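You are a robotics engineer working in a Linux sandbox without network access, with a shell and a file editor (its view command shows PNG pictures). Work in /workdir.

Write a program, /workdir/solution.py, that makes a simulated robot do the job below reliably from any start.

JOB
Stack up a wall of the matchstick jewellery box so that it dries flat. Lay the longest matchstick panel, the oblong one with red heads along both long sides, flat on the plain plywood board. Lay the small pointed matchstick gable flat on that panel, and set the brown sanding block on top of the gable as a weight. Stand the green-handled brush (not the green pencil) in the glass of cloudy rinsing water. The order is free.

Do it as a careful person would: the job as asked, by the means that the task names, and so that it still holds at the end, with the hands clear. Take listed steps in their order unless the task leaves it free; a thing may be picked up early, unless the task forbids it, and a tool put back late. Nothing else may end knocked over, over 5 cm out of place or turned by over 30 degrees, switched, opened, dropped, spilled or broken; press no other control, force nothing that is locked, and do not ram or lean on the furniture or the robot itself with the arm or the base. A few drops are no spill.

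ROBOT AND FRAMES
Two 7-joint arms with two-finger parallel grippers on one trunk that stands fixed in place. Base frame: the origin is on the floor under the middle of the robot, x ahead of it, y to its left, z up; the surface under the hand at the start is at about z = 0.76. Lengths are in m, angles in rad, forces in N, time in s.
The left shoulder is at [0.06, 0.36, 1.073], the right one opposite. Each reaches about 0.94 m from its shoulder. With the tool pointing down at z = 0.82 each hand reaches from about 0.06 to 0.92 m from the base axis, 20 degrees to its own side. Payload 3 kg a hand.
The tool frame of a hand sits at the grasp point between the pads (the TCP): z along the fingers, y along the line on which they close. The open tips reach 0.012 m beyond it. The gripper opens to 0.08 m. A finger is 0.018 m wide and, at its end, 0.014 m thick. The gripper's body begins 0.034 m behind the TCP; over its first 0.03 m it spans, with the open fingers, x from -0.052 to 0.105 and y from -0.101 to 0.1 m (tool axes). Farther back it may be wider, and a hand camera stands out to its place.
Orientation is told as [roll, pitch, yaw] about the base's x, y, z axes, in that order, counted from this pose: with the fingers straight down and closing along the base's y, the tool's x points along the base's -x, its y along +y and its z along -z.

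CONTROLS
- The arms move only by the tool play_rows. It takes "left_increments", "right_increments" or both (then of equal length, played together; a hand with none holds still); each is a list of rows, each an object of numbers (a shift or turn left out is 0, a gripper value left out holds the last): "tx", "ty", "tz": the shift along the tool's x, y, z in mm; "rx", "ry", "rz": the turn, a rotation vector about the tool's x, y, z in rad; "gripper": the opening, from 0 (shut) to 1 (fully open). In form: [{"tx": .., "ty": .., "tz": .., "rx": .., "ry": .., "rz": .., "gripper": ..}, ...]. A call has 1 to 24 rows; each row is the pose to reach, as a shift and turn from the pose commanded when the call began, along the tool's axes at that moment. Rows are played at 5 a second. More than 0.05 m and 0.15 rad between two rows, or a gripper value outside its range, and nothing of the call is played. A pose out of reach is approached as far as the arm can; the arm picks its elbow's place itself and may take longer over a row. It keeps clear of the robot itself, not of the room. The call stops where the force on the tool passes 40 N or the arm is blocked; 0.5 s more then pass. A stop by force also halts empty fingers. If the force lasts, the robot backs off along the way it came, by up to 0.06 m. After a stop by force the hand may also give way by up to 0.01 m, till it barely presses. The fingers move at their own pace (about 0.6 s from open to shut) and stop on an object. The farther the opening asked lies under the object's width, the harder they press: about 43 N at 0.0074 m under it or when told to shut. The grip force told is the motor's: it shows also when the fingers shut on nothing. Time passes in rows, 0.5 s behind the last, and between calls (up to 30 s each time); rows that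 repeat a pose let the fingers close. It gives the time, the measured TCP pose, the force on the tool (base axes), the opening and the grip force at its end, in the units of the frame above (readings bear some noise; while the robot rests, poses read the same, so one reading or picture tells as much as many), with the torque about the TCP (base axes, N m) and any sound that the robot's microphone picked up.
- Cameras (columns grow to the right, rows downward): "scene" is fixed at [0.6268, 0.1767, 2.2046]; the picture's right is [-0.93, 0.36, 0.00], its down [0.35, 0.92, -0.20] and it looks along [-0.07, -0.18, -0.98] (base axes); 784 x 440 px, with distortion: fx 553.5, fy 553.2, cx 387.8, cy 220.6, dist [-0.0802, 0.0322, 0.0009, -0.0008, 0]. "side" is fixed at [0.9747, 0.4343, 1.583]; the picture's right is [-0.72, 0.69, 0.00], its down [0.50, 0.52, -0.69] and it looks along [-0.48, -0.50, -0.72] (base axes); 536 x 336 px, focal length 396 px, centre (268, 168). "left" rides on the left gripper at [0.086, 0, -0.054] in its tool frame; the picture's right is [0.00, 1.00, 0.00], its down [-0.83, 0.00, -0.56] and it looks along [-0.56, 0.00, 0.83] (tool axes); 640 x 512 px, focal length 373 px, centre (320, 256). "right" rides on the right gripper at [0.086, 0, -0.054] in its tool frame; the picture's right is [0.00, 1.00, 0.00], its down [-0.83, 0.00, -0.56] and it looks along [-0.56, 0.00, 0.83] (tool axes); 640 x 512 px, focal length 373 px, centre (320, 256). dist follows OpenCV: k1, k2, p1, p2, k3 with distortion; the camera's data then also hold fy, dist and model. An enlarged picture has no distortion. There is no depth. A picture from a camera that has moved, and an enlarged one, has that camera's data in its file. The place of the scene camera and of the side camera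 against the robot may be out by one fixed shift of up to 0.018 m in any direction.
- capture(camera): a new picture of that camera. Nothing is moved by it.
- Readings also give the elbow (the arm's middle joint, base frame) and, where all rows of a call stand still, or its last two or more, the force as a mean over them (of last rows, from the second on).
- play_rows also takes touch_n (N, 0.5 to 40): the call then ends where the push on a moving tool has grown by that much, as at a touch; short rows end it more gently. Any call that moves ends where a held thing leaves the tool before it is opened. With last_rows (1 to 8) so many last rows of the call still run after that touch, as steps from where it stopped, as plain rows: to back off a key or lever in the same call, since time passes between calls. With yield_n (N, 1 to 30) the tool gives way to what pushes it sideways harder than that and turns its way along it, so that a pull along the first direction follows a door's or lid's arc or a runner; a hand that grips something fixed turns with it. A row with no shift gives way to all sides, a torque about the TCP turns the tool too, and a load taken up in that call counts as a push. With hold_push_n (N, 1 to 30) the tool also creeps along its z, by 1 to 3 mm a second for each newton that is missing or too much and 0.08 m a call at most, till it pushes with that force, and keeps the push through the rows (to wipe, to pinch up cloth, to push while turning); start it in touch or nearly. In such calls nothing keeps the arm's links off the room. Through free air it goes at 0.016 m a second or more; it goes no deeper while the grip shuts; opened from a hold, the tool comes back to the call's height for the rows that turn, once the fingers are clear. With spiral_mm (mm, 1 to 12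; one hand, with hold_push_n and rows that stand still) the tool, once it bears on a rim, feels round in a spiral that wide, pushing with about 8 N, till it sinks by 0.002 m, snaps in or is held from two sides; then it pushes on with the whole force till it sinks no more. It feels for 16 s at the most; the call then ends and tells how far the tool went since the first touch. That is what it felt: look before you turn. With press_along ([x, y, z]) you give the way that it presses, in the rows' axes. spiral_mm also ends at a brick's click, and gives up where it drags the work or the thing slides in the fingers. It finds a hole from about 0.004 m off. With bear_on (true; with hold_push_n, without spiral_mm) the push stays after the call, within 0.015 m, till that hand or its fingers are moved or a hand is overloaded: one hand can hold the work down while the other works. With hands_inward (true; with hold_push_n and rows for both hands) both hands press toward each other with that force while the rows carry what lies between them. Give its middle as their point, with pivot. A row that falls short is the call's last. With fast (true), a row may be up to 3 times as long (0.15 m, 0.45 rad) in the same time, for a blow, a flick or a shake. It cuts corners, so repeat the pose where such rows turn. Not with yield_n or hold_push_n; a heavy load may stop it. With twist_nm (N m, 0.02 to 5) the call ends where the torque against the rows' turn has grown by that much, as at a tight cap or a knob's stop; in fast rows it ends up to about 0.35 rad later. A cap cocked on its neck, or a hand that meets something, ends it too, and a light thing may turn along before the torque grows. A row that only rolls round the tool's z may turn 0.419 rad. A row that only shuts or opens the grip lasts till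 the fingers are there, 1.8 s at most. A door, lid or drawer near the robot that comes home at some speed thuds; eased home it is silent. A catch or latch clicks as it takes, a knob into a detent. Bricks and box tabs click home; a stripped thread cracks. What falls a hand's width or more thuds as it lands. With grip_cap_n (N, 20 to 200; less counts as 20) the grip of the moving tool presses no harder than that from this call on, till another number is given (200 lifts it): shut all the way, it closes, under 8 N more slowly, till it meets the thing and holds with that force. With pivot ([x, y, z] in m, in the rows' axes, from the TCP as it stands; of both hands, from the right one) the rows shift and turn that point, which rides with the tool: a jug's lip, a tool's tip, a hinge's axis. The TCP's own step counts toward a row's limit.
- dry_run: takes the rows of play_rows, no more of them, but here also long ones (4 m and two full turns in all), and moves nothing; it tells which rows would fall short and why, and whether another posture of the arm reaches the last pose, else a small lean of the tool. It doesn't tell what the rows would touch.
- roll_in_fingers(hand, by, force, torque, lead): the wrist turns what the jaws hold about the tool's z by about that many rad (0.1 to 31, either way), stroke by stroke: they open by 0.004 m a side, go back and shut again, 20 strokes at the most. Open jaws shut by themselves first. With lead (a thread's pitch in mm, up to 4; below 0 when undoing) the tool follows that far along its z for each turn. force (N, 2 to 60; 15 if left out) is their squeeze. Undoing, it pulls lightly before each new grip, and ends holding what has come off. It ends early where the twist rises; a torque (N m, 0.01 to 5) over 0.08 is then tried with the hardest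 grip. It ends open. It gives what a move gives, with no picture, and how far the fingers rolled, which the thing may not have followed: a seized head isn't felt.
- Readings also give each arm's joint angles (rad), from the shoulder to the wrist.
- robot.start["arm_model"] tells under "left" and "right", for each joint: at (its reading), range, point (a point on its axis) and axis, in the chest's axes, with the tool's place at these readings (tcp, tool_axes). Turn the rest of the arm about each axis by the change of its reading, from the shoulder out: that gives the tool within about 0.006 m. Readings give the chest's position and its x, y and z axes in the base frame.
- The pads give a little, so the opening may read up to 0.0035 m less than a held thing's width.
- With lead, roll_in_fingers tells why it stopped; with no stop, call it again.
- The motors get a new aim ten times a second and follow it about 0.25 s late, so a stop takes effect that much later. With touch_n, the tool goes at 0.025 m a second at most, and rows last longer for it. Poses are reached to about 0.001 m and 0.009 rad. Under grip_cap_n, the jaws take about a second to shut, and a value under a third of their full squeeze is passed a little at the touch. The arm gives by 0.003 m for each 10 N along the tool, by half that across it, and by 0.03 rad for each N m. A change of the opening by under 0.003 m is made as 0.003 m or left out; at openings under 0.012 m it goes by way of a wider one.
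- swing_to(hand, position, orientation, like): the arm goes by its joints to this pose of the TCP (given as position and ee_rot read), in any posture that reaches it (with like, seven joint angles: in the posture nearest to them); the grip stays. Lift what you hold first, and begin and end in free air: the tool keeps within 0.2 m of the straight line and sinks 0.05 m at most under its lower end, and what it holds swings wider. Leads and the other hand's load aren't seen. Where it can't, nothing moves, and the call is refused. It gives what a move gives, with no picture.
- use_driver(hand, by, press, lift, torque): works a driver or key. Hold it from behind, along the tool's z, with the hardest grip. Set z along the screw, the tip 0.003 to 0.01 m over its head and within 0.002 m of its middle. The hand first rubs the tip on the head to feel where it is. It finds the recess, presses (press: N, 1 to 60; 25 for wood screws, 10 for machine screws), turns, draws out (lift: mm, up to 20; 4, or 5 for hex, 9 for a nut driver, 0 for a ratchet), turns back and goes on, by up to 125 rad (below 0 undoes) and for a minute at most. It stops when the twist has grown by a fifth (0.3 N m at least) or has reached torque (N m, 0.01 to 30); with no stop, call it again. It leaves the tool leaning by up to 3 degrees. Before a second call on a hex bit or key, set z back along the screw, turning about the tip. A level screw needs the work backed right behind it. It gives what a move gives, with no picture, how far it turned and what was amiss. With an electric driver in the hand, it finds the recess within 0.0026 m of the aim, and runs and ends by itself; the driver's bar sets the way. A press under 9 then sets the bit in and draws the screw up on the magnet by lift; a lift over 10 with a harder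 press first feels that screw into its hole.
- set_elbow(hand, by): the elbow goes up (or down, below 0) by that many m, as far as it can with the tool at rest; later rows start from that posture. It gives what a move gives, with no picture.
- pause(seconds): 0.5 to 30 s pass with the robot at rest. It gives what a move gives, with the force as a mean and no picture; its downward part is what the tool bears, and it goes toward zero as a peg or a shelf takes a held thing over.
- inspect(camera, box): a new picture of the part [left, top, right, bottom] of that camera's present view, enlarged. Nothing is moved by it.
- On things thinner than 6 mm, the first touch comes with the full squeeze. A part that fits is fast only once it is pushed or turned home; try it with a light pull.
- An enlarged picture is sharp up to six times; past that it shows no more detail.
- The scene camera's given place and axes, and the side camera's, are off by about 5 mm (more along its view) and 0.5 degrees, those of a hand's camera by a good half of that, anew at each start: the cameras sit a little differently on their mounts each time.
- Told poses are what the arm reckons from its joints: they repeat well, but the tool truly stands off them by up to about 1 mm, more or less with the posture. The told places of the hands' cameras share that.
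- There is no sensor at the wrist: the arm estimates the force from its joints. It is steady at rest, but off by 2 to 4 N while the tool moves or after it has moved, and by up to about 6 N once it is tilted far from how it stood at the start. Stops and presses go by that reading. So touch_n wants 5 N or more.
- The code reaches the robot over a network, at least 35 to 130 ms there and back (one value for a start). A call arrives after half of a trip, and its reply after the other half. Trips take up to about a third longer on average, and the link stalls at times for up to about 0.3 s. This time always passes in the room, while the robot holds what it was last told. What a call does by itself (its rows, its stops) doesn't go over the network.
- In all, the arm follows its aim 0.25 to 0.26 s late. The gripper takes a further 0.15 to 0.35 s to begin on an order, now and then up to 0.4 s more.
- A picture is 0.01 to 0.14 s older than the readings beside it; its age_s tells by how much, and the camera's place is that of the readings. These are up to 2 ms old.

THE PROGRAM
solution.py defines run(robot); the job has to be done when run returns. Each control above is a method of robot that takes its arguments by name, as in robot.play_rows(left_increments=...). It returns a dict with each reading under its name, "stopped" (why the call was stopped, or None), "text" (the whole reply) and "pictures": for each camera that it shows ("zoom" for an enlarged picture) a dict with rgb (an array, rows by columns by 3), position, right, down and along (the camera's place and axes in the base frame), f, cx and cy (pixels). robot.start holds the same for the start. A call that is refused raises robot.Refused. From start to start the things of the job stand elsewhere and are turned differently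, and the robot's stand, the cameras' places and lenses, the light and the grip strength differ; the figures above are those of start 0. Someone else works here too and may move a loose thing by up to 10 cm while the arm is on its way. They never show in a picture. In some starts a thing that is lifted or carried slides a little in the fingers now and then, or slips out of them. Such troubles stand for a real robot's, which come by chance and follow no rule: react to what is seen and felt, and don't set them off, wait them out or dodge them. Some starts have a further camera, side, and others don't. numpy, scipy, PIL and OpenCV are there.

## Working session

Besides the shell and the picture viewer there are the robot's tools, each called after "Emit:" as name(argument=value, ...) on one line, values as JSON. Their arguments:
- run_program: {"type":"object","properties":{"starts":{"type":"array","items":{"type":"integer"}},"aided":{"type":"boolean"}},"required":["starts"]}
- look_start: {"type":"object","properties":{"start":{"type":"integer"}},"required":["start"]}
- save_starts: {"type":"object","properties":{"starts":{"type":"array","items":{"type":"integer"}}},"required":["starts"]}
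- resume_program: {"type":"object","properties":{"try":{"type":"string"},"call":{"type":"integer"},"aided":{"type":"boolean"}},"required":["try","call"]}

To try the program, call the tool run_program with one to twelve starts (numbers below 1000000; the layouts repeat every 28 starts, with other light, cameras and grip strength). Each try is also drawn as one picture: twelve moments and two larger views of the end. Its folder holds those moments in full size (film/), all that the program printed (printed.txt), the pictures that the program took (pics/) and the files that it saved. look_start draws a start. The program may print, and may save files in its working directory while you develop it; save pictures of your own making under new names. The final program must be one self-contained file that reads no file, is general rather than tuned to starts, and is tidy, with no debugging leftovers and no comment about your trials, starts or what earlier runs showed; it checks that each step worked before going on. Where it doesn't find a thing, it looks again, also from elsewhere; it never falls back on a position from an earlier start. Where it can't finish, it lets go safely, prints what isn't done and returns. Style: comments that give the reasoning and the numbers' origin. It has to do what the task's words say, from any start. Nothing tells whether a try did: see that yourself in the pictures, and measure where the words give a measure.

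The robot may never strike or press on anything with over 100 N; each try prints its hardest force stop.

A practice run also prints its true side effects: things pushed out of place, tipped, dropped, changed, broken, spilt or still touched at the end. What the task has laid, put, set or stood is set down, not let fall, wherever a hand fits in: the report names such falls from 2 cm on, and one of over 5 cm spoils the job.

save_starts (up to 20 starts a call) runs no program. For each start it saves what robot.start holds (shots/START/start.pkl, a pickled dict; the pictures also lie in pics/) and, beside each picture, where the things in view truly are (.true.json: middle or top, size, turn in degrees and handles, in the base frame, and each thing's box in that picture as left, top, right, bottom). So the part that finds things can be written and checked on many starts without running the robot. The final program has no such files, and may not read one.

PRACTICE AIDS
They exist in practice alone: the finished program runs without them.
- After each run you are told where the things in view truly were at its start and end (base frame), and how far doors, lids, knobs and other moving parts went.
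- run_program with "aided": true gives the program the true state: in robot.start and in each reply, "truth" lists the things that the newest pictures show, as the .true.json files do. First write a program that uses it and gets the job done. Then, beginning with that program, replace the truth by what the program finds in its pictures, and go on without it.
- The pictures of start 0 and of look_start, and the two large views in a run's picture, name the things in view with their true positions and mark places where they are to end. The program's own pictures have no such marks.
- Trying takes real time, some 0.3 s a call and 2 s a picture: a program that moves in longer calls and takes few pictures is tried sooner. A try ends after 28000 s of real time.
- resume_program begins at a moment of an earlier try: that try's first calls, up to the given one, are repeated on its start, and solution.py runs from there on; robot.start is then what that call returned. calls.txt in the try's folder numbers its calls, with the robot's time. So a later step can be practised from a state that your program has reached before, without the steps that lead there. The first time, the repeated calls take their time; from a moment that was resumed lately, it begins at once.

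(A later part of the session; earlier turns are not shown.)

Emit:
run_program(starts=[100,101,102,103,104,105,106,107,108,109], aided=false)

```text
start 100: the program ran to its end; ended at 564 s after 293 calls; force stops 0; side effects: none; picture: runs/030_start100/film.png
truly, at the start (base frame, m): long matchstick panel middle [0.752, 0.067, 0.763], turned 156.0 degrees; plywood base middle [0.559, 0.087, 0.762], turned 128.0 degrees; matchstick gable middle [0.79, -0.135, 0.762], turned -99.0 degrees; sanding block middle [0.418, 0.109, 0.775], turned 82.0 degrees; glue brush middle [0.629, -0.192, 0.764], turned 1.0 degrees; water glass top [0.436, -0.155, 0.769], turned -179.0 degrees; rinsing glass middle [0.436, -0.155, 0.803], turned -179.0 degrees; match middle [0.63, 0.34, 0.761], turned -71.0 degrees; match middle [0.616, 0.351, 0.761], turned -66.0 degrees; match middle [0.656, 0.324, 0.761], turned -43.0 degrees; match middle [0.626, 0.356, 0.764], turned 33.0 degrees; match middle [0.636, 0.368, 0.761], turned 113.0 degrees; match middle [0.636, 0.373, 0.764], turned 7.0 degrees; match middle [0.674, 0.339, 0.761], turned 106.0 degrees; match middle [0.687, 0.324, 0.761], turned -114.0 degrees; match middle [0.621, 0.386, 0.761], turned -92.0 degrees
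truly, at the end (base frame, m): long matchstick panel middle [0.559, 0.086, 0.767], turned 122.0 degrees; plywood base middle [0.559, 0.086, 0.762], turned 128.0 degrees; matchstick gable middle [0.555, 0.088, 0.771], turned -154.0 degrees; sanding block middle [0.559, 0.089, 0.787], turned 129.0 degrees; glue brush middle [0.408, -0.155, 0.846], turned -2.0 degrees; water glass top [0.436, -0.155, 0.769], turned -179.0 degrees; spray bottle trigger middle [0.776, -0.607, 0.985], turned to -0.0 degrees (shut 0.0, open 20.0); matchbox middle [0.635, 0.58, 0.767], turned -96.0 degrees; green matchbox tray middle [0.635, 0.58, 0.764], slid to 0.0 (shut 0.0, open 0.04); matchbox middle [0.645, 0.495, 0.767], turned 8.0 degrees; sponge middle [0.665, -0.625, 0.776]; blue matchbox tray middle [0.645, 0.495, 0.764], slid to 0.0 (shut 0.0, open 0.04); match middle [0.616, 0.426, 0.761], turned -88.0 degrees; match middle [0.635, 0.424, 0.764], turned 64.0 degrees
truly, parts that move: spray bottle trigger turns from 0 (shut) to 20 (open) degrees: -0 at the start, -0 to -0 on the way, -0 at the end; blue matchbox tray slides from 0 (shut) to 40 (open) mm: 0 at the start, 0 to 0 on the way, 0 at the end; desk fan vanes turns from 0 (shut) to 180 (open) degrees: 0 at the start, 0 to 0 on the way, 0 at the end; purple matchbox tray slides from 0 (shut) to 40 (open) mm: 0 at the start, 0 to 0 on the way, 0 at the end; tweezer leg turns from 0 (shut) to 4 (open) degrees: -0 at the start, -0 to -0 on the way, -0 at the end; green matchbox tray slides from 0 (shut) to 40 (open) mm: 0 at the start, 0 to 0 on the way, 0 at the end; dial turns from 0 (shut) to 355 (open) degrees: 0 at the start, 0 to 0 on the way, 0 at the end
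Trying again: the right arm was stopped: stopped in row 7 (right hand): the held thing left the tool; the commanded pose is now the measured one.
Trying again: the right arm was stopped: stopped in row 10 (right hand): the held thing left the tool; the commanded pose is now the measured one.
Trying again: the left arm was stopped: stopped in row 7 (left hand): the held thing left the tool; the commanded pose is now the measured one.
All done.

start 101: the program ran to its end; ended at 549 s after 293 calls; force stops 0; side effects: none; picture: runs/030_start101/film.png
truly, at the start (base frame, m): long matchstick panel middle [0.772, 0.137, 0.763], turned -30.0 degrees; plywood base middle [0.455, 0.068, 0.762], turned 117.0 degrees; matchstick gable middle [0.785, -0.054, 0.762], turned 124.0 degrees; sanding block middle [0.512, 0.459, 0.775], turned -10.0 degrees; glue brush middle [0.666, -0.222, 0.764], turned -19.0 degrees; water glass top [0.406, -0.183, 0.769], turned -129.0 degrees; match middle [0.63, 0.34, 0.761], turned -71.0 degrees; match middle [0.656, 0.324, 0.761], turned -43.0 degrees; match middle [0.626, 0.356, 0.764], turned 33.0 degrees; match middle [0.616, 0.351, 0.761], turned -66.0 degrees; match middle [0.636, 0.373, 0.764], turned 7.0 degrees; match middle [0.674, 0.339, 0.761], turned 106.0 degrees; match middle [0.678, 0.346, 0.764], turned 84.0 degrees; match middle [0.687, 0.324, 0.761], turned -114.0 degrees; match middle [0.636, 0.368, 0.761], turned 113.0 degrees; match middle [0.621, 0.386, 0.761], turned -92.0 degrees
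truly, at the end (base frame, m): long matchstick panel middle [0.454, 0.069, 0.767], turned -69.0 degrees; plywood base middle [0.455, 0.068, 0.762], turned 117.0 degrees; matchstick gable middle [0.454, 0.075, 0.771], turned -166.0 degrees; sanding block middle [0.459, 0.074, 0.787], turned -64.0 degrees; glue brush middle [0.378, -0.181, 0.846], turned -1.0 degrees; water glass top [0.406, -0.183, 0.769], turned -129.0 degrees; spray bottle trigger middle [0.776, -0.607, 0.985], turned to -0.0 degrees (shut 0.0, open 20.0); matchbox middle [0.635, 0.58, 0.767], turned -96.0 degrees; green matchbox tray middle [0.635, 0.58, 0.764], slid to 0.0 (shut 0.0, open 0.04); matchbox middle [0.645, 0.495, 0.767], turned 8.0 degrees; sponge middle [0.665, -0.625, 0.776]; blue matchbox tray middle [0.645, 0.495, 0.764], slid to 0.0 (shut 0.0, open 0.04); match middle [0.616, 0.426, 0.761], turned -88.0 degrees; match middle [0.635, 0.424, 0.764], turned 64.0 degrees
truly, parts that move: spray bottle trigger turns from 0 (shut) to 20 (open) degrees: -0 at the start, -0 to -0 on the way, -0 at the end; green matchbox tray slides from 0 (shut) to 40 (open) mm: 0 at the start, 0 to 0 on the way, 0 at the end; blue matchbox tray slides from 0 (shut) to 40 (open) mm: 0 at the start, 0 to 0 on the way, 0 at the end; desk fan vanes turns from 0 (shut) to 180 (open) degrees: 0 at the start, 0 to 0 on the way, 0 at the end; tweezer leg turns from 0 (shut) to 4 (open) degrees: -0 at the start, -0 to -0 on the way, -0 at the end; lamp switch turns from -8 (shut) to 8 (open) degrees: 8 at the start, 8 to 8 on the way, 8 at the end; dial turns from 0 (shut) to 355 (open) degrees: 0 at the start, 0 to 0 on the way, 0 at the end
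Trying again: the left arm was stopped: stopped in row 9 (left hand): the held thing left the tool; the commanded pose is now the measured one.
Trying again: the left arm was stopped: stopped in row 6 (left hand): the held thing left the tool; the commanded pose is now the measured one.
Trying again: the left arm was stopped: stopped in row 4 (left hand): the held thing left the tool; the commanded pose is now the measured one.
All done.

start 102: the program ran to its end; ended at 453 s after 238 calls; force stops 0; side effects: none; picture: runs/030_start102/film.png
truly, at the start (base frame, m): long matchstick panel middle [0.667, 0.014, 0.763], turned -47.0 degrees; plywood base middle [0.575, -0.152, 0.762], turned -171.0 degrees; matchstick gable middle [0.791, -0.165, 0.762], turned 146.0 degrees; sanding block middle [0.462, 0.018, 0.775], turned 140.0 degrees; glue brush middle [0.695, -0.319, 0.764], turned 3.0 degrees; water glass top [0.395, -0.243, 0.769], turned -147.0 degrees; rinsing glass middle [0.395, -0.243, 0.803], turned -147.0 degrees; match middle [0.63, 0.24, 0.761], turned -71.0 degrees; match middle [0.616, 0.251, 0.761], turned -66.0 degrees; match middle [0.656, 0.224, 0.761], turned -43.0 degrees; match middle [0.626, 0.256, 0.764], turned 33.0 degrees; match middle [0.636, 0.268, 0.761], turned 113.0 degrees; match middle [0.636, 0.273, 0.764], turned 7.0 degrees; match middle [0.687, 0.224, 0.761], turned -114.0 degrees; match middle [0.674, 0.239, 0.761], turned 106.0 degrees; match middle [0.621, 0.286, 0.761], turned -92.0 degrees
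truly, at the end (base frame, m): long matchstick panel middle [0.575, -0.149, 0.767], turned -177.0 degrees; plywood base middle [0.575, -0.151, 0.762], turned -171.0 degrees; matchstick gable middle [0.58, -0.151, 0.771], turned 85.0 degrees; sanding block middle [0.577, -0.155, 0.787], turned 8.0 degrees; glue brush middle [0.367, -0.244, 0.846], turned 2.0 degrees; water glass top [0.395, -0.243, 0.769], turned -147.0 degrees; matchbox middle [0.64, 0.565, 0.767], turned -87.0 degrees; purple matchbox tray middle [0.64, 0.565, 0.764], slid to 0.0 (shut 0.0, open 0.04); matchbox middle [0.635, 0.48, 0.767], turned -96.0 degrees; green matchbox tray middle [0.635, 0.48, 0.764], slid to 0.0 (shut 0.0, open 0.04)
truly, parts that move: purple matchbox tray slides from 0 (shut) to 40 (open) mm: 0 at the start, 0 to 0 on the way, 0 at the end; green matchbox tray slides from 0 (shut) to 40 (open) mm: 0 at the start, 0 to 0 on the way, 0 at the end; press wheel turns from 0 (shut) to 1440 (open) degrees: 0 at the start, 0 to 0 on the way, 0 at the end; blue matchbox tray slides from 0 (shut) to 40 (open) mm: 0 at the start, 0 to 0 on the way, 0 at the end; tweezer leg turns from 0 (shut) to 4 (open) degrees: -0 at the start, -0 to -0 on the way, -0 at the end; dial turns from 0 (shut) to 355 (open) degrees: 0 at the start, 0 to 0 on the way, 0 at the end; lamp switch turns from -8 (shut) to 8 (open) degrees: 8 at the start, 8 to 8 on the way, 8 at the end
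Trying again: the right arm was stopped: stopped in row 12 (right hand): the held thing left the tool; the commanded pose is now the measured one.
Trying again: the brush is not where it should be.
All done.

start 103: the program ran to its end; ended at 326 s after 165 calls; force stops 0; side effects: none; picture: runs/030_start103/film.png
truly, at the start (base frame, m): long matchstick panel middle [0.748, 0.149, 0.763], turned -37.0 degrees; plywood base middle [0.481, -0.078, 0.762], turned -13.0 degrees; matchstick gable middle [0.79, -0.104, 0.762], turned 89.0 degrees; sanding block middle [0.483, 0.178, 0.775], turned 128.0 degrees; glue brush middle [0.695, -0.219, 0.764], turned 3.0 degrees; water glass top [0.444, -0.209, 0.769], turned -71.0 degrees; rinsing glass middle [0.444, -0.209, 0.803], turned -71.0 degrees; varnish brush middle [0.702, -0.294, 0.766], turned -4.0 degrees; paint brush middle [0.696, -0.343, 0.765], turned 7.0 degrees; match middle [0.63, 0.34, 0.761], turned -71.0 degrees; match middle [0.616, 0.351, 0.761], turned -66.0 degrees; match middle [0.656, 0.324, 0.761], turned -43.0 degrees; match middle [0.626, 0.356, 0.764], turned 33.0 degrees; match middle [0.636, 0.368, 0.761], turned 113.0 degrees; match middle [0.636, 0.373, 0.764], turned 7.0 degrees; card strip middle [0.701, 0.032, 0.76], its own corners [[0.665, 0.046, 0.76], [0.67, 0.009, 0.76], [0.737, 0.017, 0.76], [0.733, 0.054, 0.76]], 100% lying open
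truly, at the end (base frame, m): long matchstick panel middle [0.483, -0.079, 0.767], turned 161.0 degrees; plywood base middle [0.481, -0.079, 0.762], turned -13.0 degrees; matchstick gable middle [0.482, -0.078, 0.771], turned -177.0 degrees; sanding block middle [0.486, -0.08, 0.787], turned 105.0 degrees; glue brush middle [0.416, -0.213, 0.846], turned 3.0 degrees; water glass top [0.444, -0.209, 0.769], turned -71.0 degrees; matchbox middle [0.635, 0.58, 0.767], turned -96.0 degrees; green matchbox tray middle [0.635, 0.58, 0.764], slid to 0.0 (shut 0.0, open 0.04); matchbox middle [0.645, 0.495, 0.767], turned 8.0 degrees; sponge middle [0.665, -0.625, 0.776]; blue matchbox tray middle [0.645, 0.495, 0.764], slid to 0.0 (shut 0.0, open 0.04); matchbox middle [0.64, 0.665, 0.767], turned -87.0 degrees; purple matchbox tray middle [0.64, 0.665, 0.764], slid to 0.0 (shut 0.0, open 0.04); match middle [0.616, 0.426, 0.761], turned -88.0 degrees; match middle [0.635, 0.424, 0.764], turned 64.0 degrees
truly, parts that move: green matchbox tray slides from 0 (shut) to 40 (open) mm: 0 at the start, 0 to 0 on the way, 0 at the end; blue matchbox tray slides from 0 (shut) to 40 (open) mm: 0 at the start, 0 to 0 on the way, 0 at the end; purple matchbox tray slides from 0 (shut) to 40 (open) mm: 0 at the start, 0 to 0 on the way, 0 at the end; spray bottle trigger turns from 0 (shut) to 20 (open) degrees: -0 at the start, -0 to -0 on the way, -0 at the end; desk fan vanes turns from 0 (shut) to 180 (open) degrees: 0 at the start, 0 to 0 on the way, 0 at the end; tweezer leg turns from 0 (shut) to 4 (open) degrees: -0 at the start, -0 to -0 on the way, -0 at the end; lamp switch turns from -8 (shut) to 8 (open) degrees: 8 at the start, 8 to 8 on the way, 8 at the end; dial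 turns from 0 (shut) to 355 (open) degrees: 0 at the start, 0 to 0 on the way, 0 at the end
All done.

start 104: the program ran to its end; ended at 429 s after 210 calls; force stops 0; side effects: none; picture: runs/030_start104/film.png
truly, at the start (base frame, m): long matchstick panel middle [0.704, 0.078, 0.763], turned -33.0 degrees; plywood base middle [0.449, -0.292, 0.762], turned 100.0 degrees; matchstick gable middle [0.813, -0.173, 0.762], turned -177.0 degrees; sanding block middle [0.482, 0.311, 0.775], turned -169.0 degrees; glue brush middle [0.715, -0.222, 0.764], turned -112.0 degrees; water glass top [0.446, -0.492, 0.769], turned -24.0 degrees; card strip middle [0.701, -0.018, 0.76], its own corners [[0.665, -0.004, 0.76], [0.67, -0.041, 0.76], [0.737, -0.033, 0.76], [0.733, 0.004, 0.76]], 100% lying open; tweezers middle [0.732, 0.263, 0.764], turned 93.0 degrees; match middle [0.656, 0.274, 0.761], turned -43.0 degrees; match middle [0.63, 0.29, 0.761], turned -71.0 degrees; match middle [0.687, 0.274, 0.761], turned -114.0 degrees; tweezer leg middle [0.736, 0.251, 0.763], turned to -0.0 degrees (shut 0.0, open 4.0); match middle [0.616, 0.301, 0.761], turned -66.0 degrees; match middle [0.674, 0.289, 0.761], turned 106.0 degrees; match middle [0.626, 0.306, 0.764], turned 33.0 degrees; match middle [0.678, 0.296, 0.764], turned 84.0 degrees
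truly, at the end (base frame, m): long matchstick panel middle [0.45, -0.294, 0.767], turned -86.0 degrees; plywood base middle [0.45, -0.292, 0.762], turned 100.0 degrees; matchstick gable middle [0.45, -0.292, 0.771], turned 178.0 degrees; sanding block middle [0.454, -0.294, 0.787], turned 101.0 degrees; glue brush middle [0.42, -0.48, 0.846], turned -26.0 degrees; water glass top [0.446, -0.492, 0.769], turned -24.0 degrees; rinsing glass middle [0.446, -0.492, 0.803], turned -24.0 degrees; spray bottle trigger middle [0.776, -0.657, 0.985], turned to -0.0 degrees (shut 0.0, open 20.0); matchbox middle [0.635, 0.53, 0.767], turned -96.0 degrees; green matchbox tray middle [0.635, 0.53, 0.764], slid to 0.0 (shut 0.0, open 0.04); matchbox middle [0.64, 0.615, 0.767], turned -87.0 degrees; purple matchbox tray middle [0.64, 0.615, 0.764], slid to 0.0 (shut 0.0, open 0.04); matchbox middle [0.645, 0.445, 0.767], turned 8.0 degrees; sponge middle [0.665, -0.675, 0.776]; blue matchbox tray middle [0.645, 0.445, 0.764], slid to 0.0 (shut 0.0, open 0.04)
truly, parts that move: tweezer leg turns from 0 (shut) to 4 (open) degrees: -0 at the start, -0 to -0 on the way, -0 at the end; spray bottle trigger turns from 0 (shut) to 20 (open) degrees: -0 at the start, -0 to -0 on the way, -0 at the end; green matchbox tray slides from 0 (shut) to 40 (open) mm: 0 at the start, 0 to 0 on the way, 0 at the end; purple matchbox tray slides from 0 (shut) to 40 (open) mm: 0 at the start, 0 to 0 on the way, 0 at the end; desk fan vanes turns from 0 (shut) to 180 (open) degrees: 0 at the start, 0 to 0 on the way, 0 at the end; blue matchbox tray slides from 0 (shut) to 40 (open) mm: 0 at the start, 0 to 0 on the way, 0 at the end; press wheel turns from 0 (shut) to 1440 (open) degrees: 0 at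 the start, 0 to 0 on the way, 0 at the end; lamp switch turns from -8 (shut) to 8 (open) degrees: 8 at the start, 8 to 8 on the way, 8 at the end
The gable has been moved.
All done.

start 105: the program ran to its end; ended at 366 s after 196 calls; force stops 0; side effects: none; picture: runs/030_start105/film.png
truly, at the start (base frame, m): long matchstick panel middle [0.745, 0.076, 0.763], turned 21.0 degrees; plywood base middle [0.496, -0.073, 0.762], turned -134.0 degrees; matchstick gable middle [0.769, -0.207, 0.762], turned -94.0 degrees; sanding block middle [0.484, 0.215, 0.775], turned -74.0 degrees; glue brush middle [0.695, -0.269, 0.764], turned 3.0 degrees; water glass top [0.486, -0.393, 0.769], turned -41.0 degrees; match middle [0.63, 0.29, 0.761], turned -71.0 degrees; match middle [0.616, 0.301, 0.761], turned -66.0 degrees; match middle [0.626, 0.306, 0.764], turned 33.0 degrees; match middle [0.656, 0.274, 0.761], turned -43.0 degrees; match middle [0.636, 0.319, 0.761], turned 113.0 degrees; match middle [0.636, 0.323, 0.764], turned 7.0 degrees; match middle [0.674, 0.29, 0.761], turned 106.0 degrees; match middle [0.621, 0.336, 0.761], turned -92.0 degrees; match middle [0.687, 0.274, 0.761], turned -114.0 degrees; match middle [0.678, 0.297, 0.764], turned 84.0 degrees
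truly, at the end (base frame, m): long matchstick panel middle [0.495, -0.075, 0.767], turned 41.0 degrees; plywood base middle [0.496, -0.073, 0.762], turned -133.0 degrees; matchstick gable middle [0.492, -0.077, 0.771], turned -56.0 degrees; sanding block middle [0.492, -0.071, 0.787], turned -133.0 degrees; glue brush middle [0.458, -0.395, 0.847], turned 3.0 degrees; water glass top [0.486, -0.393, 0.769], turned -41.0 degrees; rinsing glass middle [0.486, -0.393, 0.803], turned -41.0 degrees; matchbox middle [0.635, 0.53, 0.767], turned -96.0 degrees; green matchbox tray middle [0.635, 0.53, 0.764], slid to 0.0 (shut 0.0, open 0.04); matchbox middle [0.64, 0.615, 0.767], turned -87.0 degrees; purple matchbox tray middle [0.64, 0.615, 0.764], slid to 0.0 (shut 0.0, open 0.04); matchbox middle [0.645, 0.445, 0.767], turned 8.0 degrees; sponge middle [0.665, -0.675, 0.776]; blue matchbox tray middle [0.645, 0.445, 0.764], slid to 0.0 (shut 0.0, open 0.04)
truly, parts that move: green matchbox tray slides from 0 (shut) to 40 (open) mm: 0 at the start, 0 to 0 on the way, 0 at the end; purple matchbox tray slides from 0 (shut) to 40 (open) mm: 0 at the start, 0 to 0 on the way, 0 at the end; blue matchbox tray slides from 0 (shut) to 40 (open) mm: 0 at the start, 0 to 0 on the way, 0 at the end; spray bottle trigger turns from 0 (shut) to 20 (open) degrees: -0 at the start, -0 to -0 on the way, -0 at the end; desk fan vanes turns from 0 (shut) to 180 (open) degrees: 0 at the start, 0 to 0 on the way, 0 at the end; press wheel turns from 0 (shut) to 1440 (open) degrees: 0 at the start, 0 to 0 on the way, 0 at the end; tweezer leg turns from 0 (shut) to 4 (open) degrees: -0 at the start, -0 to -0 on the way, -0 at the end; dial turns from 0 (shut) to 355 (open) degrees: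 0 at the start, 0 to 0 on the way, 0 at the end
Trying again: the brush is not where it should be.
All done.

start 106: the program ran to its end; ended at 397 s after 207 calls; force stops 0; side effects: none; picture: runs/030_start106/film.png
truly, at the start (base frame, m): long matchstick panel middle [0.678, -0.068, 0.763], turned -126.0 degrees; plywood base middle [0.458, -0.142, 0.762], turned 26.0 degrees; matchstick gable middle [0.805, 0.107, 0.762], turned 36.0 degrees; sanding block middle [0.426, 0.351, 0.775], turned -130.0 degrees; glue brush middle [0.695, -0.269, 0.764], turned 3.0 degrees; water glass top [0.488, -0.289, 0.769], turned -26.0 degrees; rinsing glass middle [0.488, -0.289, 0.803], turned -26.0 degrees; match middle [0.656, 0.274, 0.761], turned -43.0 degrees; match middle [0.63, 0.29, 0.761], turned -71.0 degrees; match middle [0.687, 0.274, 0.761], turned -114.0 degrees; match middle [0.626, 0.306, 0.764], turned 33.0 degrees; match middle [0.616, 0.301, 0.761], turned -66.0 degrees; match middle [0.674, 0.29, 0.761], turned 106.0 degrees; match middle [0.678, 0.297, 0.764], turned 84.0 degrees; tweezers middle [0.732, 0.263, 0.764], turned 93.0 degrees; match middle [0.636, 0.323, 0.764], turned 7.0 degrees
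truly, at the end (base frame, m): long matchstick panel middle [0.462, -0.141, 0.767], turned -160.0 degrees; plywood base middle [0.459, -0.143, 0.762], turned 26.0 degrees; matchstick gable middle [0.461, -0.143, 0.771], turned -17.0 degrees; sanding block middle [0.457, -0.141, 0.787], turned -94.0 degrees; glue brush middle [0.46, -0.289, 0.846], turned 0.0 degrees; spray bottle trigger middle [0.776, -0.657, 0.985], turned to -0.0 degrees (shut 0.0, open 20.0); matchbox middle [0.635, 0.53, 0.767], turned -96.0 degrees; green matchbox tray middle [0.635, 0.53, 0.764], slid to 0.0 (shut 0.0, open 0.04); matchbox middle [0.64, 0.615, 0.767], turned -87.0 degrees; purple matchbox tray middle [0.64, 0.615, 0.764], slid to 0.0 (shut 0.0, open 0.04); matchbox middle [0.645, 0.445, 0.767], turned 8.0 degrees; sponge middle [0.665, -0.675, 0.776]; blue matchbox tray middle [0.645, 0.445, 0.764], slid to 0.0 (shut 0.0, open 0.04)
truly, parts that move: spray bottle trigger turns from 0 (shut) to 20 (open) degrees: -0 at the start, -0 to -0 on the way, -0 at the end; green matchbox tray slides from 0 (shut) to 40 (open) mm: 0 at the start, 0 to 0 on the way, 0 at the end; purple matchbox tray slides from 0 (shut) to 40 (open) mm: 0 at the start, 0 to 0 on the way, 0 at the end; blue matchbox tray slides from 0 (shut) to 40 (open) mm: 0 at the start, 0 to 0 on the way, 0 at the end; desk fan vanes turns from 0 (shut) to 180 (open) degrees: 0 at the start, 0 to 0 on the way, 0 at the end; press wheel turns from 0 (shut) to 1440 (open) degrees: 0 at the start, 0 to 0 on the way, 0 at the end; tweezer leg turns from 0 (shut) to 4 (open) degrees: -0 at the start, -0 to -0 on the way, -0 at the end; lamp switch turns from -8 (shut) to 8 (open) degrees: 8 at the start, 8 to 8 on the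 way, 8 at the end
Trying again: the left arm was stopped: stopped in row 21 (left hand): the held thing left the tool; the commanded pose is now the measured one.
All done.

start 107: the program ran to its end; ended at 567 s after 278 calls; force stops 0; side effects: none; picture: runs/030_start107/film.png
truly, at the start (base frame, m): long matchstick panel middle [0.694, -0.019, 0.763], turned 14.0 degrees; plywood base middle [0.409, -0.05, 0.762], turned -38.0 degrees; matchstick gable middle [0.794, 0.12, 0.762], turned 165.0 degrees; sanding block middle [0.359, 0.398, 0.775], turned 95.0 degrees; glue brush middle [0.557, -0.235, 0.764], turned -173.0 degrees; water glass top [0.369, -0.352, 0.769], turned 66.0 degrees; tweezers middle [0.682, 0.313, 0.764], turned 93.0 degrees; tweezer leg middle [0.686, 0.301, 0.763], turned to -0.0 degrees (shut 0.0, open 4.0); match middle [0.637, 0.324, 0.761], turned -114.0 degrees; match middle [0.606, 0.324, 0.761], turned -43.0 degrees; match middle [0.624, 0.339, 0.761], turned 106.0 degrees; match middle [0.628, 0.347, 0.764], turned 84.0 degrees; match middle [0.58, 0.34, 0.761], turned -71.0 degrees; match middle [0.576, 0.356, 0.764], turned 33.0 degrees; match middle [0.63, 0.363, 0.761], turned -38.0 degrees; match middle [0.566, 0.351, 0.761], turned -66.0 degrees
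truly, at the end (base frame, m): long matchstick panel middle [0.411, -0.048, 0.767], turned 136.0 degrees; plywood base middle [0.41, -0.05, 0.762], turned -38.0 degrees; matchstick gable middle [0.411, -0.044, 0.771], turned -141.0 degrees; sanding block middle [0.417, -0.042, 0.787], turned 142.0 degrees; glue brush middle [0.341, -0.351, 0.847], turned -4.0 degrees; water glass top [0.369, -0.352, 0.769], turned 66.0 degrees; spray bottle trigger middle [0.726, -0.607, 0.985], turned to -0.0 degrees (shut 0.0, open 20.0); matchbox middle [0.585, 0.58, 0.767], turned -96.0 degrees; green matchbox tray middle [0.585, 0.58, 0.764], slid to 0.0 (shut 0.0, open 0.04); sponge middle [0.615, -0.625, 0.776]; matchbox middle [0.595, 0.495, 0.767], turned 8.0 degrees; blue matchbox tray middle [0.595, 0.495, 0.764], slid to 0.0 (shut 0.0, open 0.04); matchbox middle [0.59, 0.665, 0.767], turned -87.0 degrees; rinsing glass middle [0.369, -0.352, 0.803], turned 66.0 degrees; purple matchbox tray middle [0.59, 0.665, 0.764], slid to 0.0 (shut 0.0, open 0.04); match middle [0.566, 0.426, 0.761], turned -88.0 degrees
truly, parts that move: tweezer leg turns from 0 (shut) to 4 (open) degrees: -0 at the start, -0 to -0 on the way, -0 at the end; spray bottle trigger turns from 0 (shut) to 20 (open) degrees: -0 at the start, -0 to -0 on the way, -0 at the end; green matchbox tray slides from 0 (shut) to 40 (open) mm: 0 at the start, 0 to 0 on the way, 0 at the end; purple matchbox tray slides from 0 (shut) to 40 (open) mm: 0 at the start, 0 to 0 on the way, 0 at the end; desk fan vanes turns from 0 (shut) to 180 (open) degrees: 0 at the start, 0 to 0 on the way, 0 at the end; blue matchbox tray slides from 0 (shut) to 40 (open) mm: 0 at the start, 0 to 0 on the way, 0 at the end;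 press wheel turns from 0 (shut) to 1440 (open) degrees: 0 at the start, 0 to 0 on the way, 0 at the end; lamp switch turns from -8 (shut) to 8 (open) degrees: 8 at the start, 8 to 8 on the way, 8 at the end
Trying again: the right arm was stopped: stopped in row 8 (right hand): the held thing left the tool; the commanded pose is now the measured one.
Trying again: the right arm was stopped: stopped in row 17 (right hand): the held thing left the tool; the commanded pose is now the measured one.
All done.

start 108: the program ran to its end; ended at 337 s after 166 calls; force stops 0; side effects: none; picture: runs/030_start108/film.png
truly, at the start (base frame, m): long matchstick panel middle [0.568, 0.093, 0.763], turned -111.0 degrees; plywood base middle [0.394, -0.033, 0.762], turned -160.0 degrees; matchstick gable middle [0.668, -0.099, 0.762], turned -124.0 degrees; sanding block middle [0.338, 0.156, 0.775], turned -8.0 degrees; glue brush middle [0.656, -0.248, 0.764], turned 23.0 degrees; water glass top [0.366, -0.301, 0.769], turned -145.0 degrees; tweezers middle [0.682, 0.263, 0.764], turned 93.0 degrees; match middle [0.637, 0.274, 0.761], turned -114.0 degrees; tweezer leg middle [0.686, 0.251, 0.763], turned to -0.0 degrees (shut 0.0, open 4.0); match middle [0.606, 0.274, 0.761], turned -43.0 degrees; rinsing glass middle [0.366, -0.301, 0.803], turned -145.0 degrees; match middle [0.628, 0.297, 0.764], turned 84.0 degrees; match middle [0.624, 0.29, 0.761], turned 106.0 degrees; match middle [0.58, 0.29, 0.761], turned -71.0 degrees; match middle [0.632, 0.322, 0.764], turned -4.0 degrees; match middle [0.63, 0.313, 0.761], turned -38.0 degrees
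truly, at the end (base frame, m): long matchstick panel middle [0.395, -0.029, 0.767], turned -165.0 degrees; plywood base middle [0.393, -0.032, 0.762], turned -160.0 degrees; matchstick gable middle [0.399, -0.029, 0.771], turned 97.0 degrees; sanding block middle [0.397, -0.032, 0.787], turned -161.0 degrees; glue brush middle [0.338, -0.302, 0.846], turned 2.0 degrees; water glass top [0.366, -0.301, 0.769], turned -145.0 degrees; spray bottle trigger middle [0.726, -0.657, 0.985], turned to -0.0 degrees (shut 0.0, open 20.0); matchbox middle [0.585, 0.53, 0.767], turned -96.0 degrees; green matchbox tray middle [0.585, 0.53, 0.764], slid to 0.0 (shut 0.0, open 0.04); matchbox middle [0.59, 0.615, 0.767], turned -87.0 degrees; purple matchbox tray middle [0.59, 0.615, 0.764], slid to 0.0 (shut 0.0, open 0.04); sponge middle [0.615, -0.675, 0.776]; matchbox middle [0.595, 0.445, 0.767], turned 8.0 degrees; blue matchbox tray middle [0.595, 0.445, 0.764], slid to 0.0 (shut 0.0, open 0.04); spray bottle middle [0.75, -0.685, 0.895], turned -50.0 degrees; match middle [0.566, 0.376, 0.761], turned -88.0 degrees
truly, parts that move: tweezer leg turns from 0 (shut) to 4 (open) degrees: -0 at the start, -0 to -0 on the way, -0 at the end; spray bottle trigger turns from 0 (shut) to 20 (open) degrees: -0 at the start, -0 to -0 on the way, -0 at the end; green matchbox tray slides from 0 (shut) to 40 (open) mm: 0 at the start, 0 to 0 on the way, 0 at the end; purple matchbox tray slides from 0 (shut) to 40 (open) mm: 0 at the start, 0 to 0 on the way, 0 at the end; blue matchbox tray slides from 0 (shut) to 40 (open) mm: 0 at the start, 0 to 0 on the way, 0 at the end; desk fan vanes turns from 0 (shut) to 180 (open) degrees: 0 at the start, 0 to 0 on the way, 0 at the end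; press wheel turns from 0 (shut) to 1440 (open) degrees: 0 at the start, 0 to 0 on the way, 0 at the end
All done.

start 109: the program ran to its end; ended at 315 s after 164 calls; force stops 0; side effects: none; picture: runs/030_start109/film.png
truly, at the start (base frame, m): long matchstick panel middle [0.688, 0.126, 0.763], turned -114.0 degrees; plywood base middle [0.511, 0.139, 0.762], turned -84.0 degrees; matchstick gable middle [0.639, -0.094, 0.762], turned 61.0 degrees; sanding block middle [0.527, 0.327, 0.775], turned 116.0 degrees; glue brush middle [0.695, -0.219, 0.764], turned 3.0 degrees; water glass top [0.43, -0.063, 0.769], turned 177.0 degrees; match middle [0.656, 0.324, 0.761], turned -43.0 degrees; match middle [0.63, 0.34, 0.761], turned -71.0 degrees; match middle [0.687, 0.324, 0.761], turned -114.0 degrees; match middle [0.626, 0.356, 0.764], turned 33.0 degrees; match middle [0.616, 0.351, 0.761], turned -66.0 degrees; match middle [0.674, 0.339, 0.761], turned 106.0 degrees; match middle [0.678, 0.346, 0.764], turned 84.0 degrees; tweezers middle [0.732, 0.313, 0.764], turned 93.0 degrees; match middle [0.636, 0.373, 0.764], turned 7.0 degrees; match middle [0.636, 0.368, 0.761], turned 113.0 degrees
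truly, at the end (base frame, m): long matchstick panel middle [0.51, 0.137, 0.767], turned -90.0 degrees; plywood base middle [0.512, 0.139, 0.762], turned -84.0 degrees; matchstick gable middle [0.511, 0.144, 0.771], turned 175.0 degrees; sanding block middle [0.514, 0.142, 0.787], turned 98.0 degrees; glue brush middle [0.402, -0.062, 0.846], turned -1.0 degrees; water glass top [0.43, -0.063, 0.769], turned 177.0 degrees; matchbox middle [0.635, 0.58, 0.767], turned -96.0 degrees; green matchbox tray middle [0.635, 0.58, 0.764], slid to 0.0 (shut 0.0, open 0.04); matchbox middle [0.645, 0.495, 0.767], turned 8.0 degrees; sponge middle [0.665, -0.625, 0.776]; blue matchbox tray middle [0.645, 0.495, 0.764], slid to 0.0 (shut 0.0, open 0.04); matchbox middle [0.64, 0.665, 0.767], turned -87.0 degrees; purple matchbox tray middle [0.64, 0.665, 0.764], slid to 0.0 (shut 0.0, open 0.04); match middle [0.616, 0.426, 0.761], turned -88.0 degrees; match middle [0.635, 0.424, 0.764], turned 64.0 degrees
truly, parts that move: blue matchbox tray slides from 0 (shut) to 40 (open) mm: 0 at the start, 0 to 0 on the way, 0 at the end; desk fan vanes turns from 0 (shut) to 180 (open) degrees: 0 at the start, 0 to 0 on the way, 0 at the end; spray bottle trigger turns from 0 (shut) to 20 (open) degrees: -0 at the start, -0 to -0 on the way, -0 at the end; tweezer leg turns from 0 (shut) to 4 (open) degrees: -0 at the start, -0 to -0 on the way, -0 at the end; green matchbox tray slides from 0 (shut) to 40 (open) mm: 0 at the start, 0 to 0 on the way, 0 at the end; purple matchbox tray slides from 0 (shut) to 40 (open) mm: 0 at the start, 0 to 0 on the way, 0 at the end
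All done.
```

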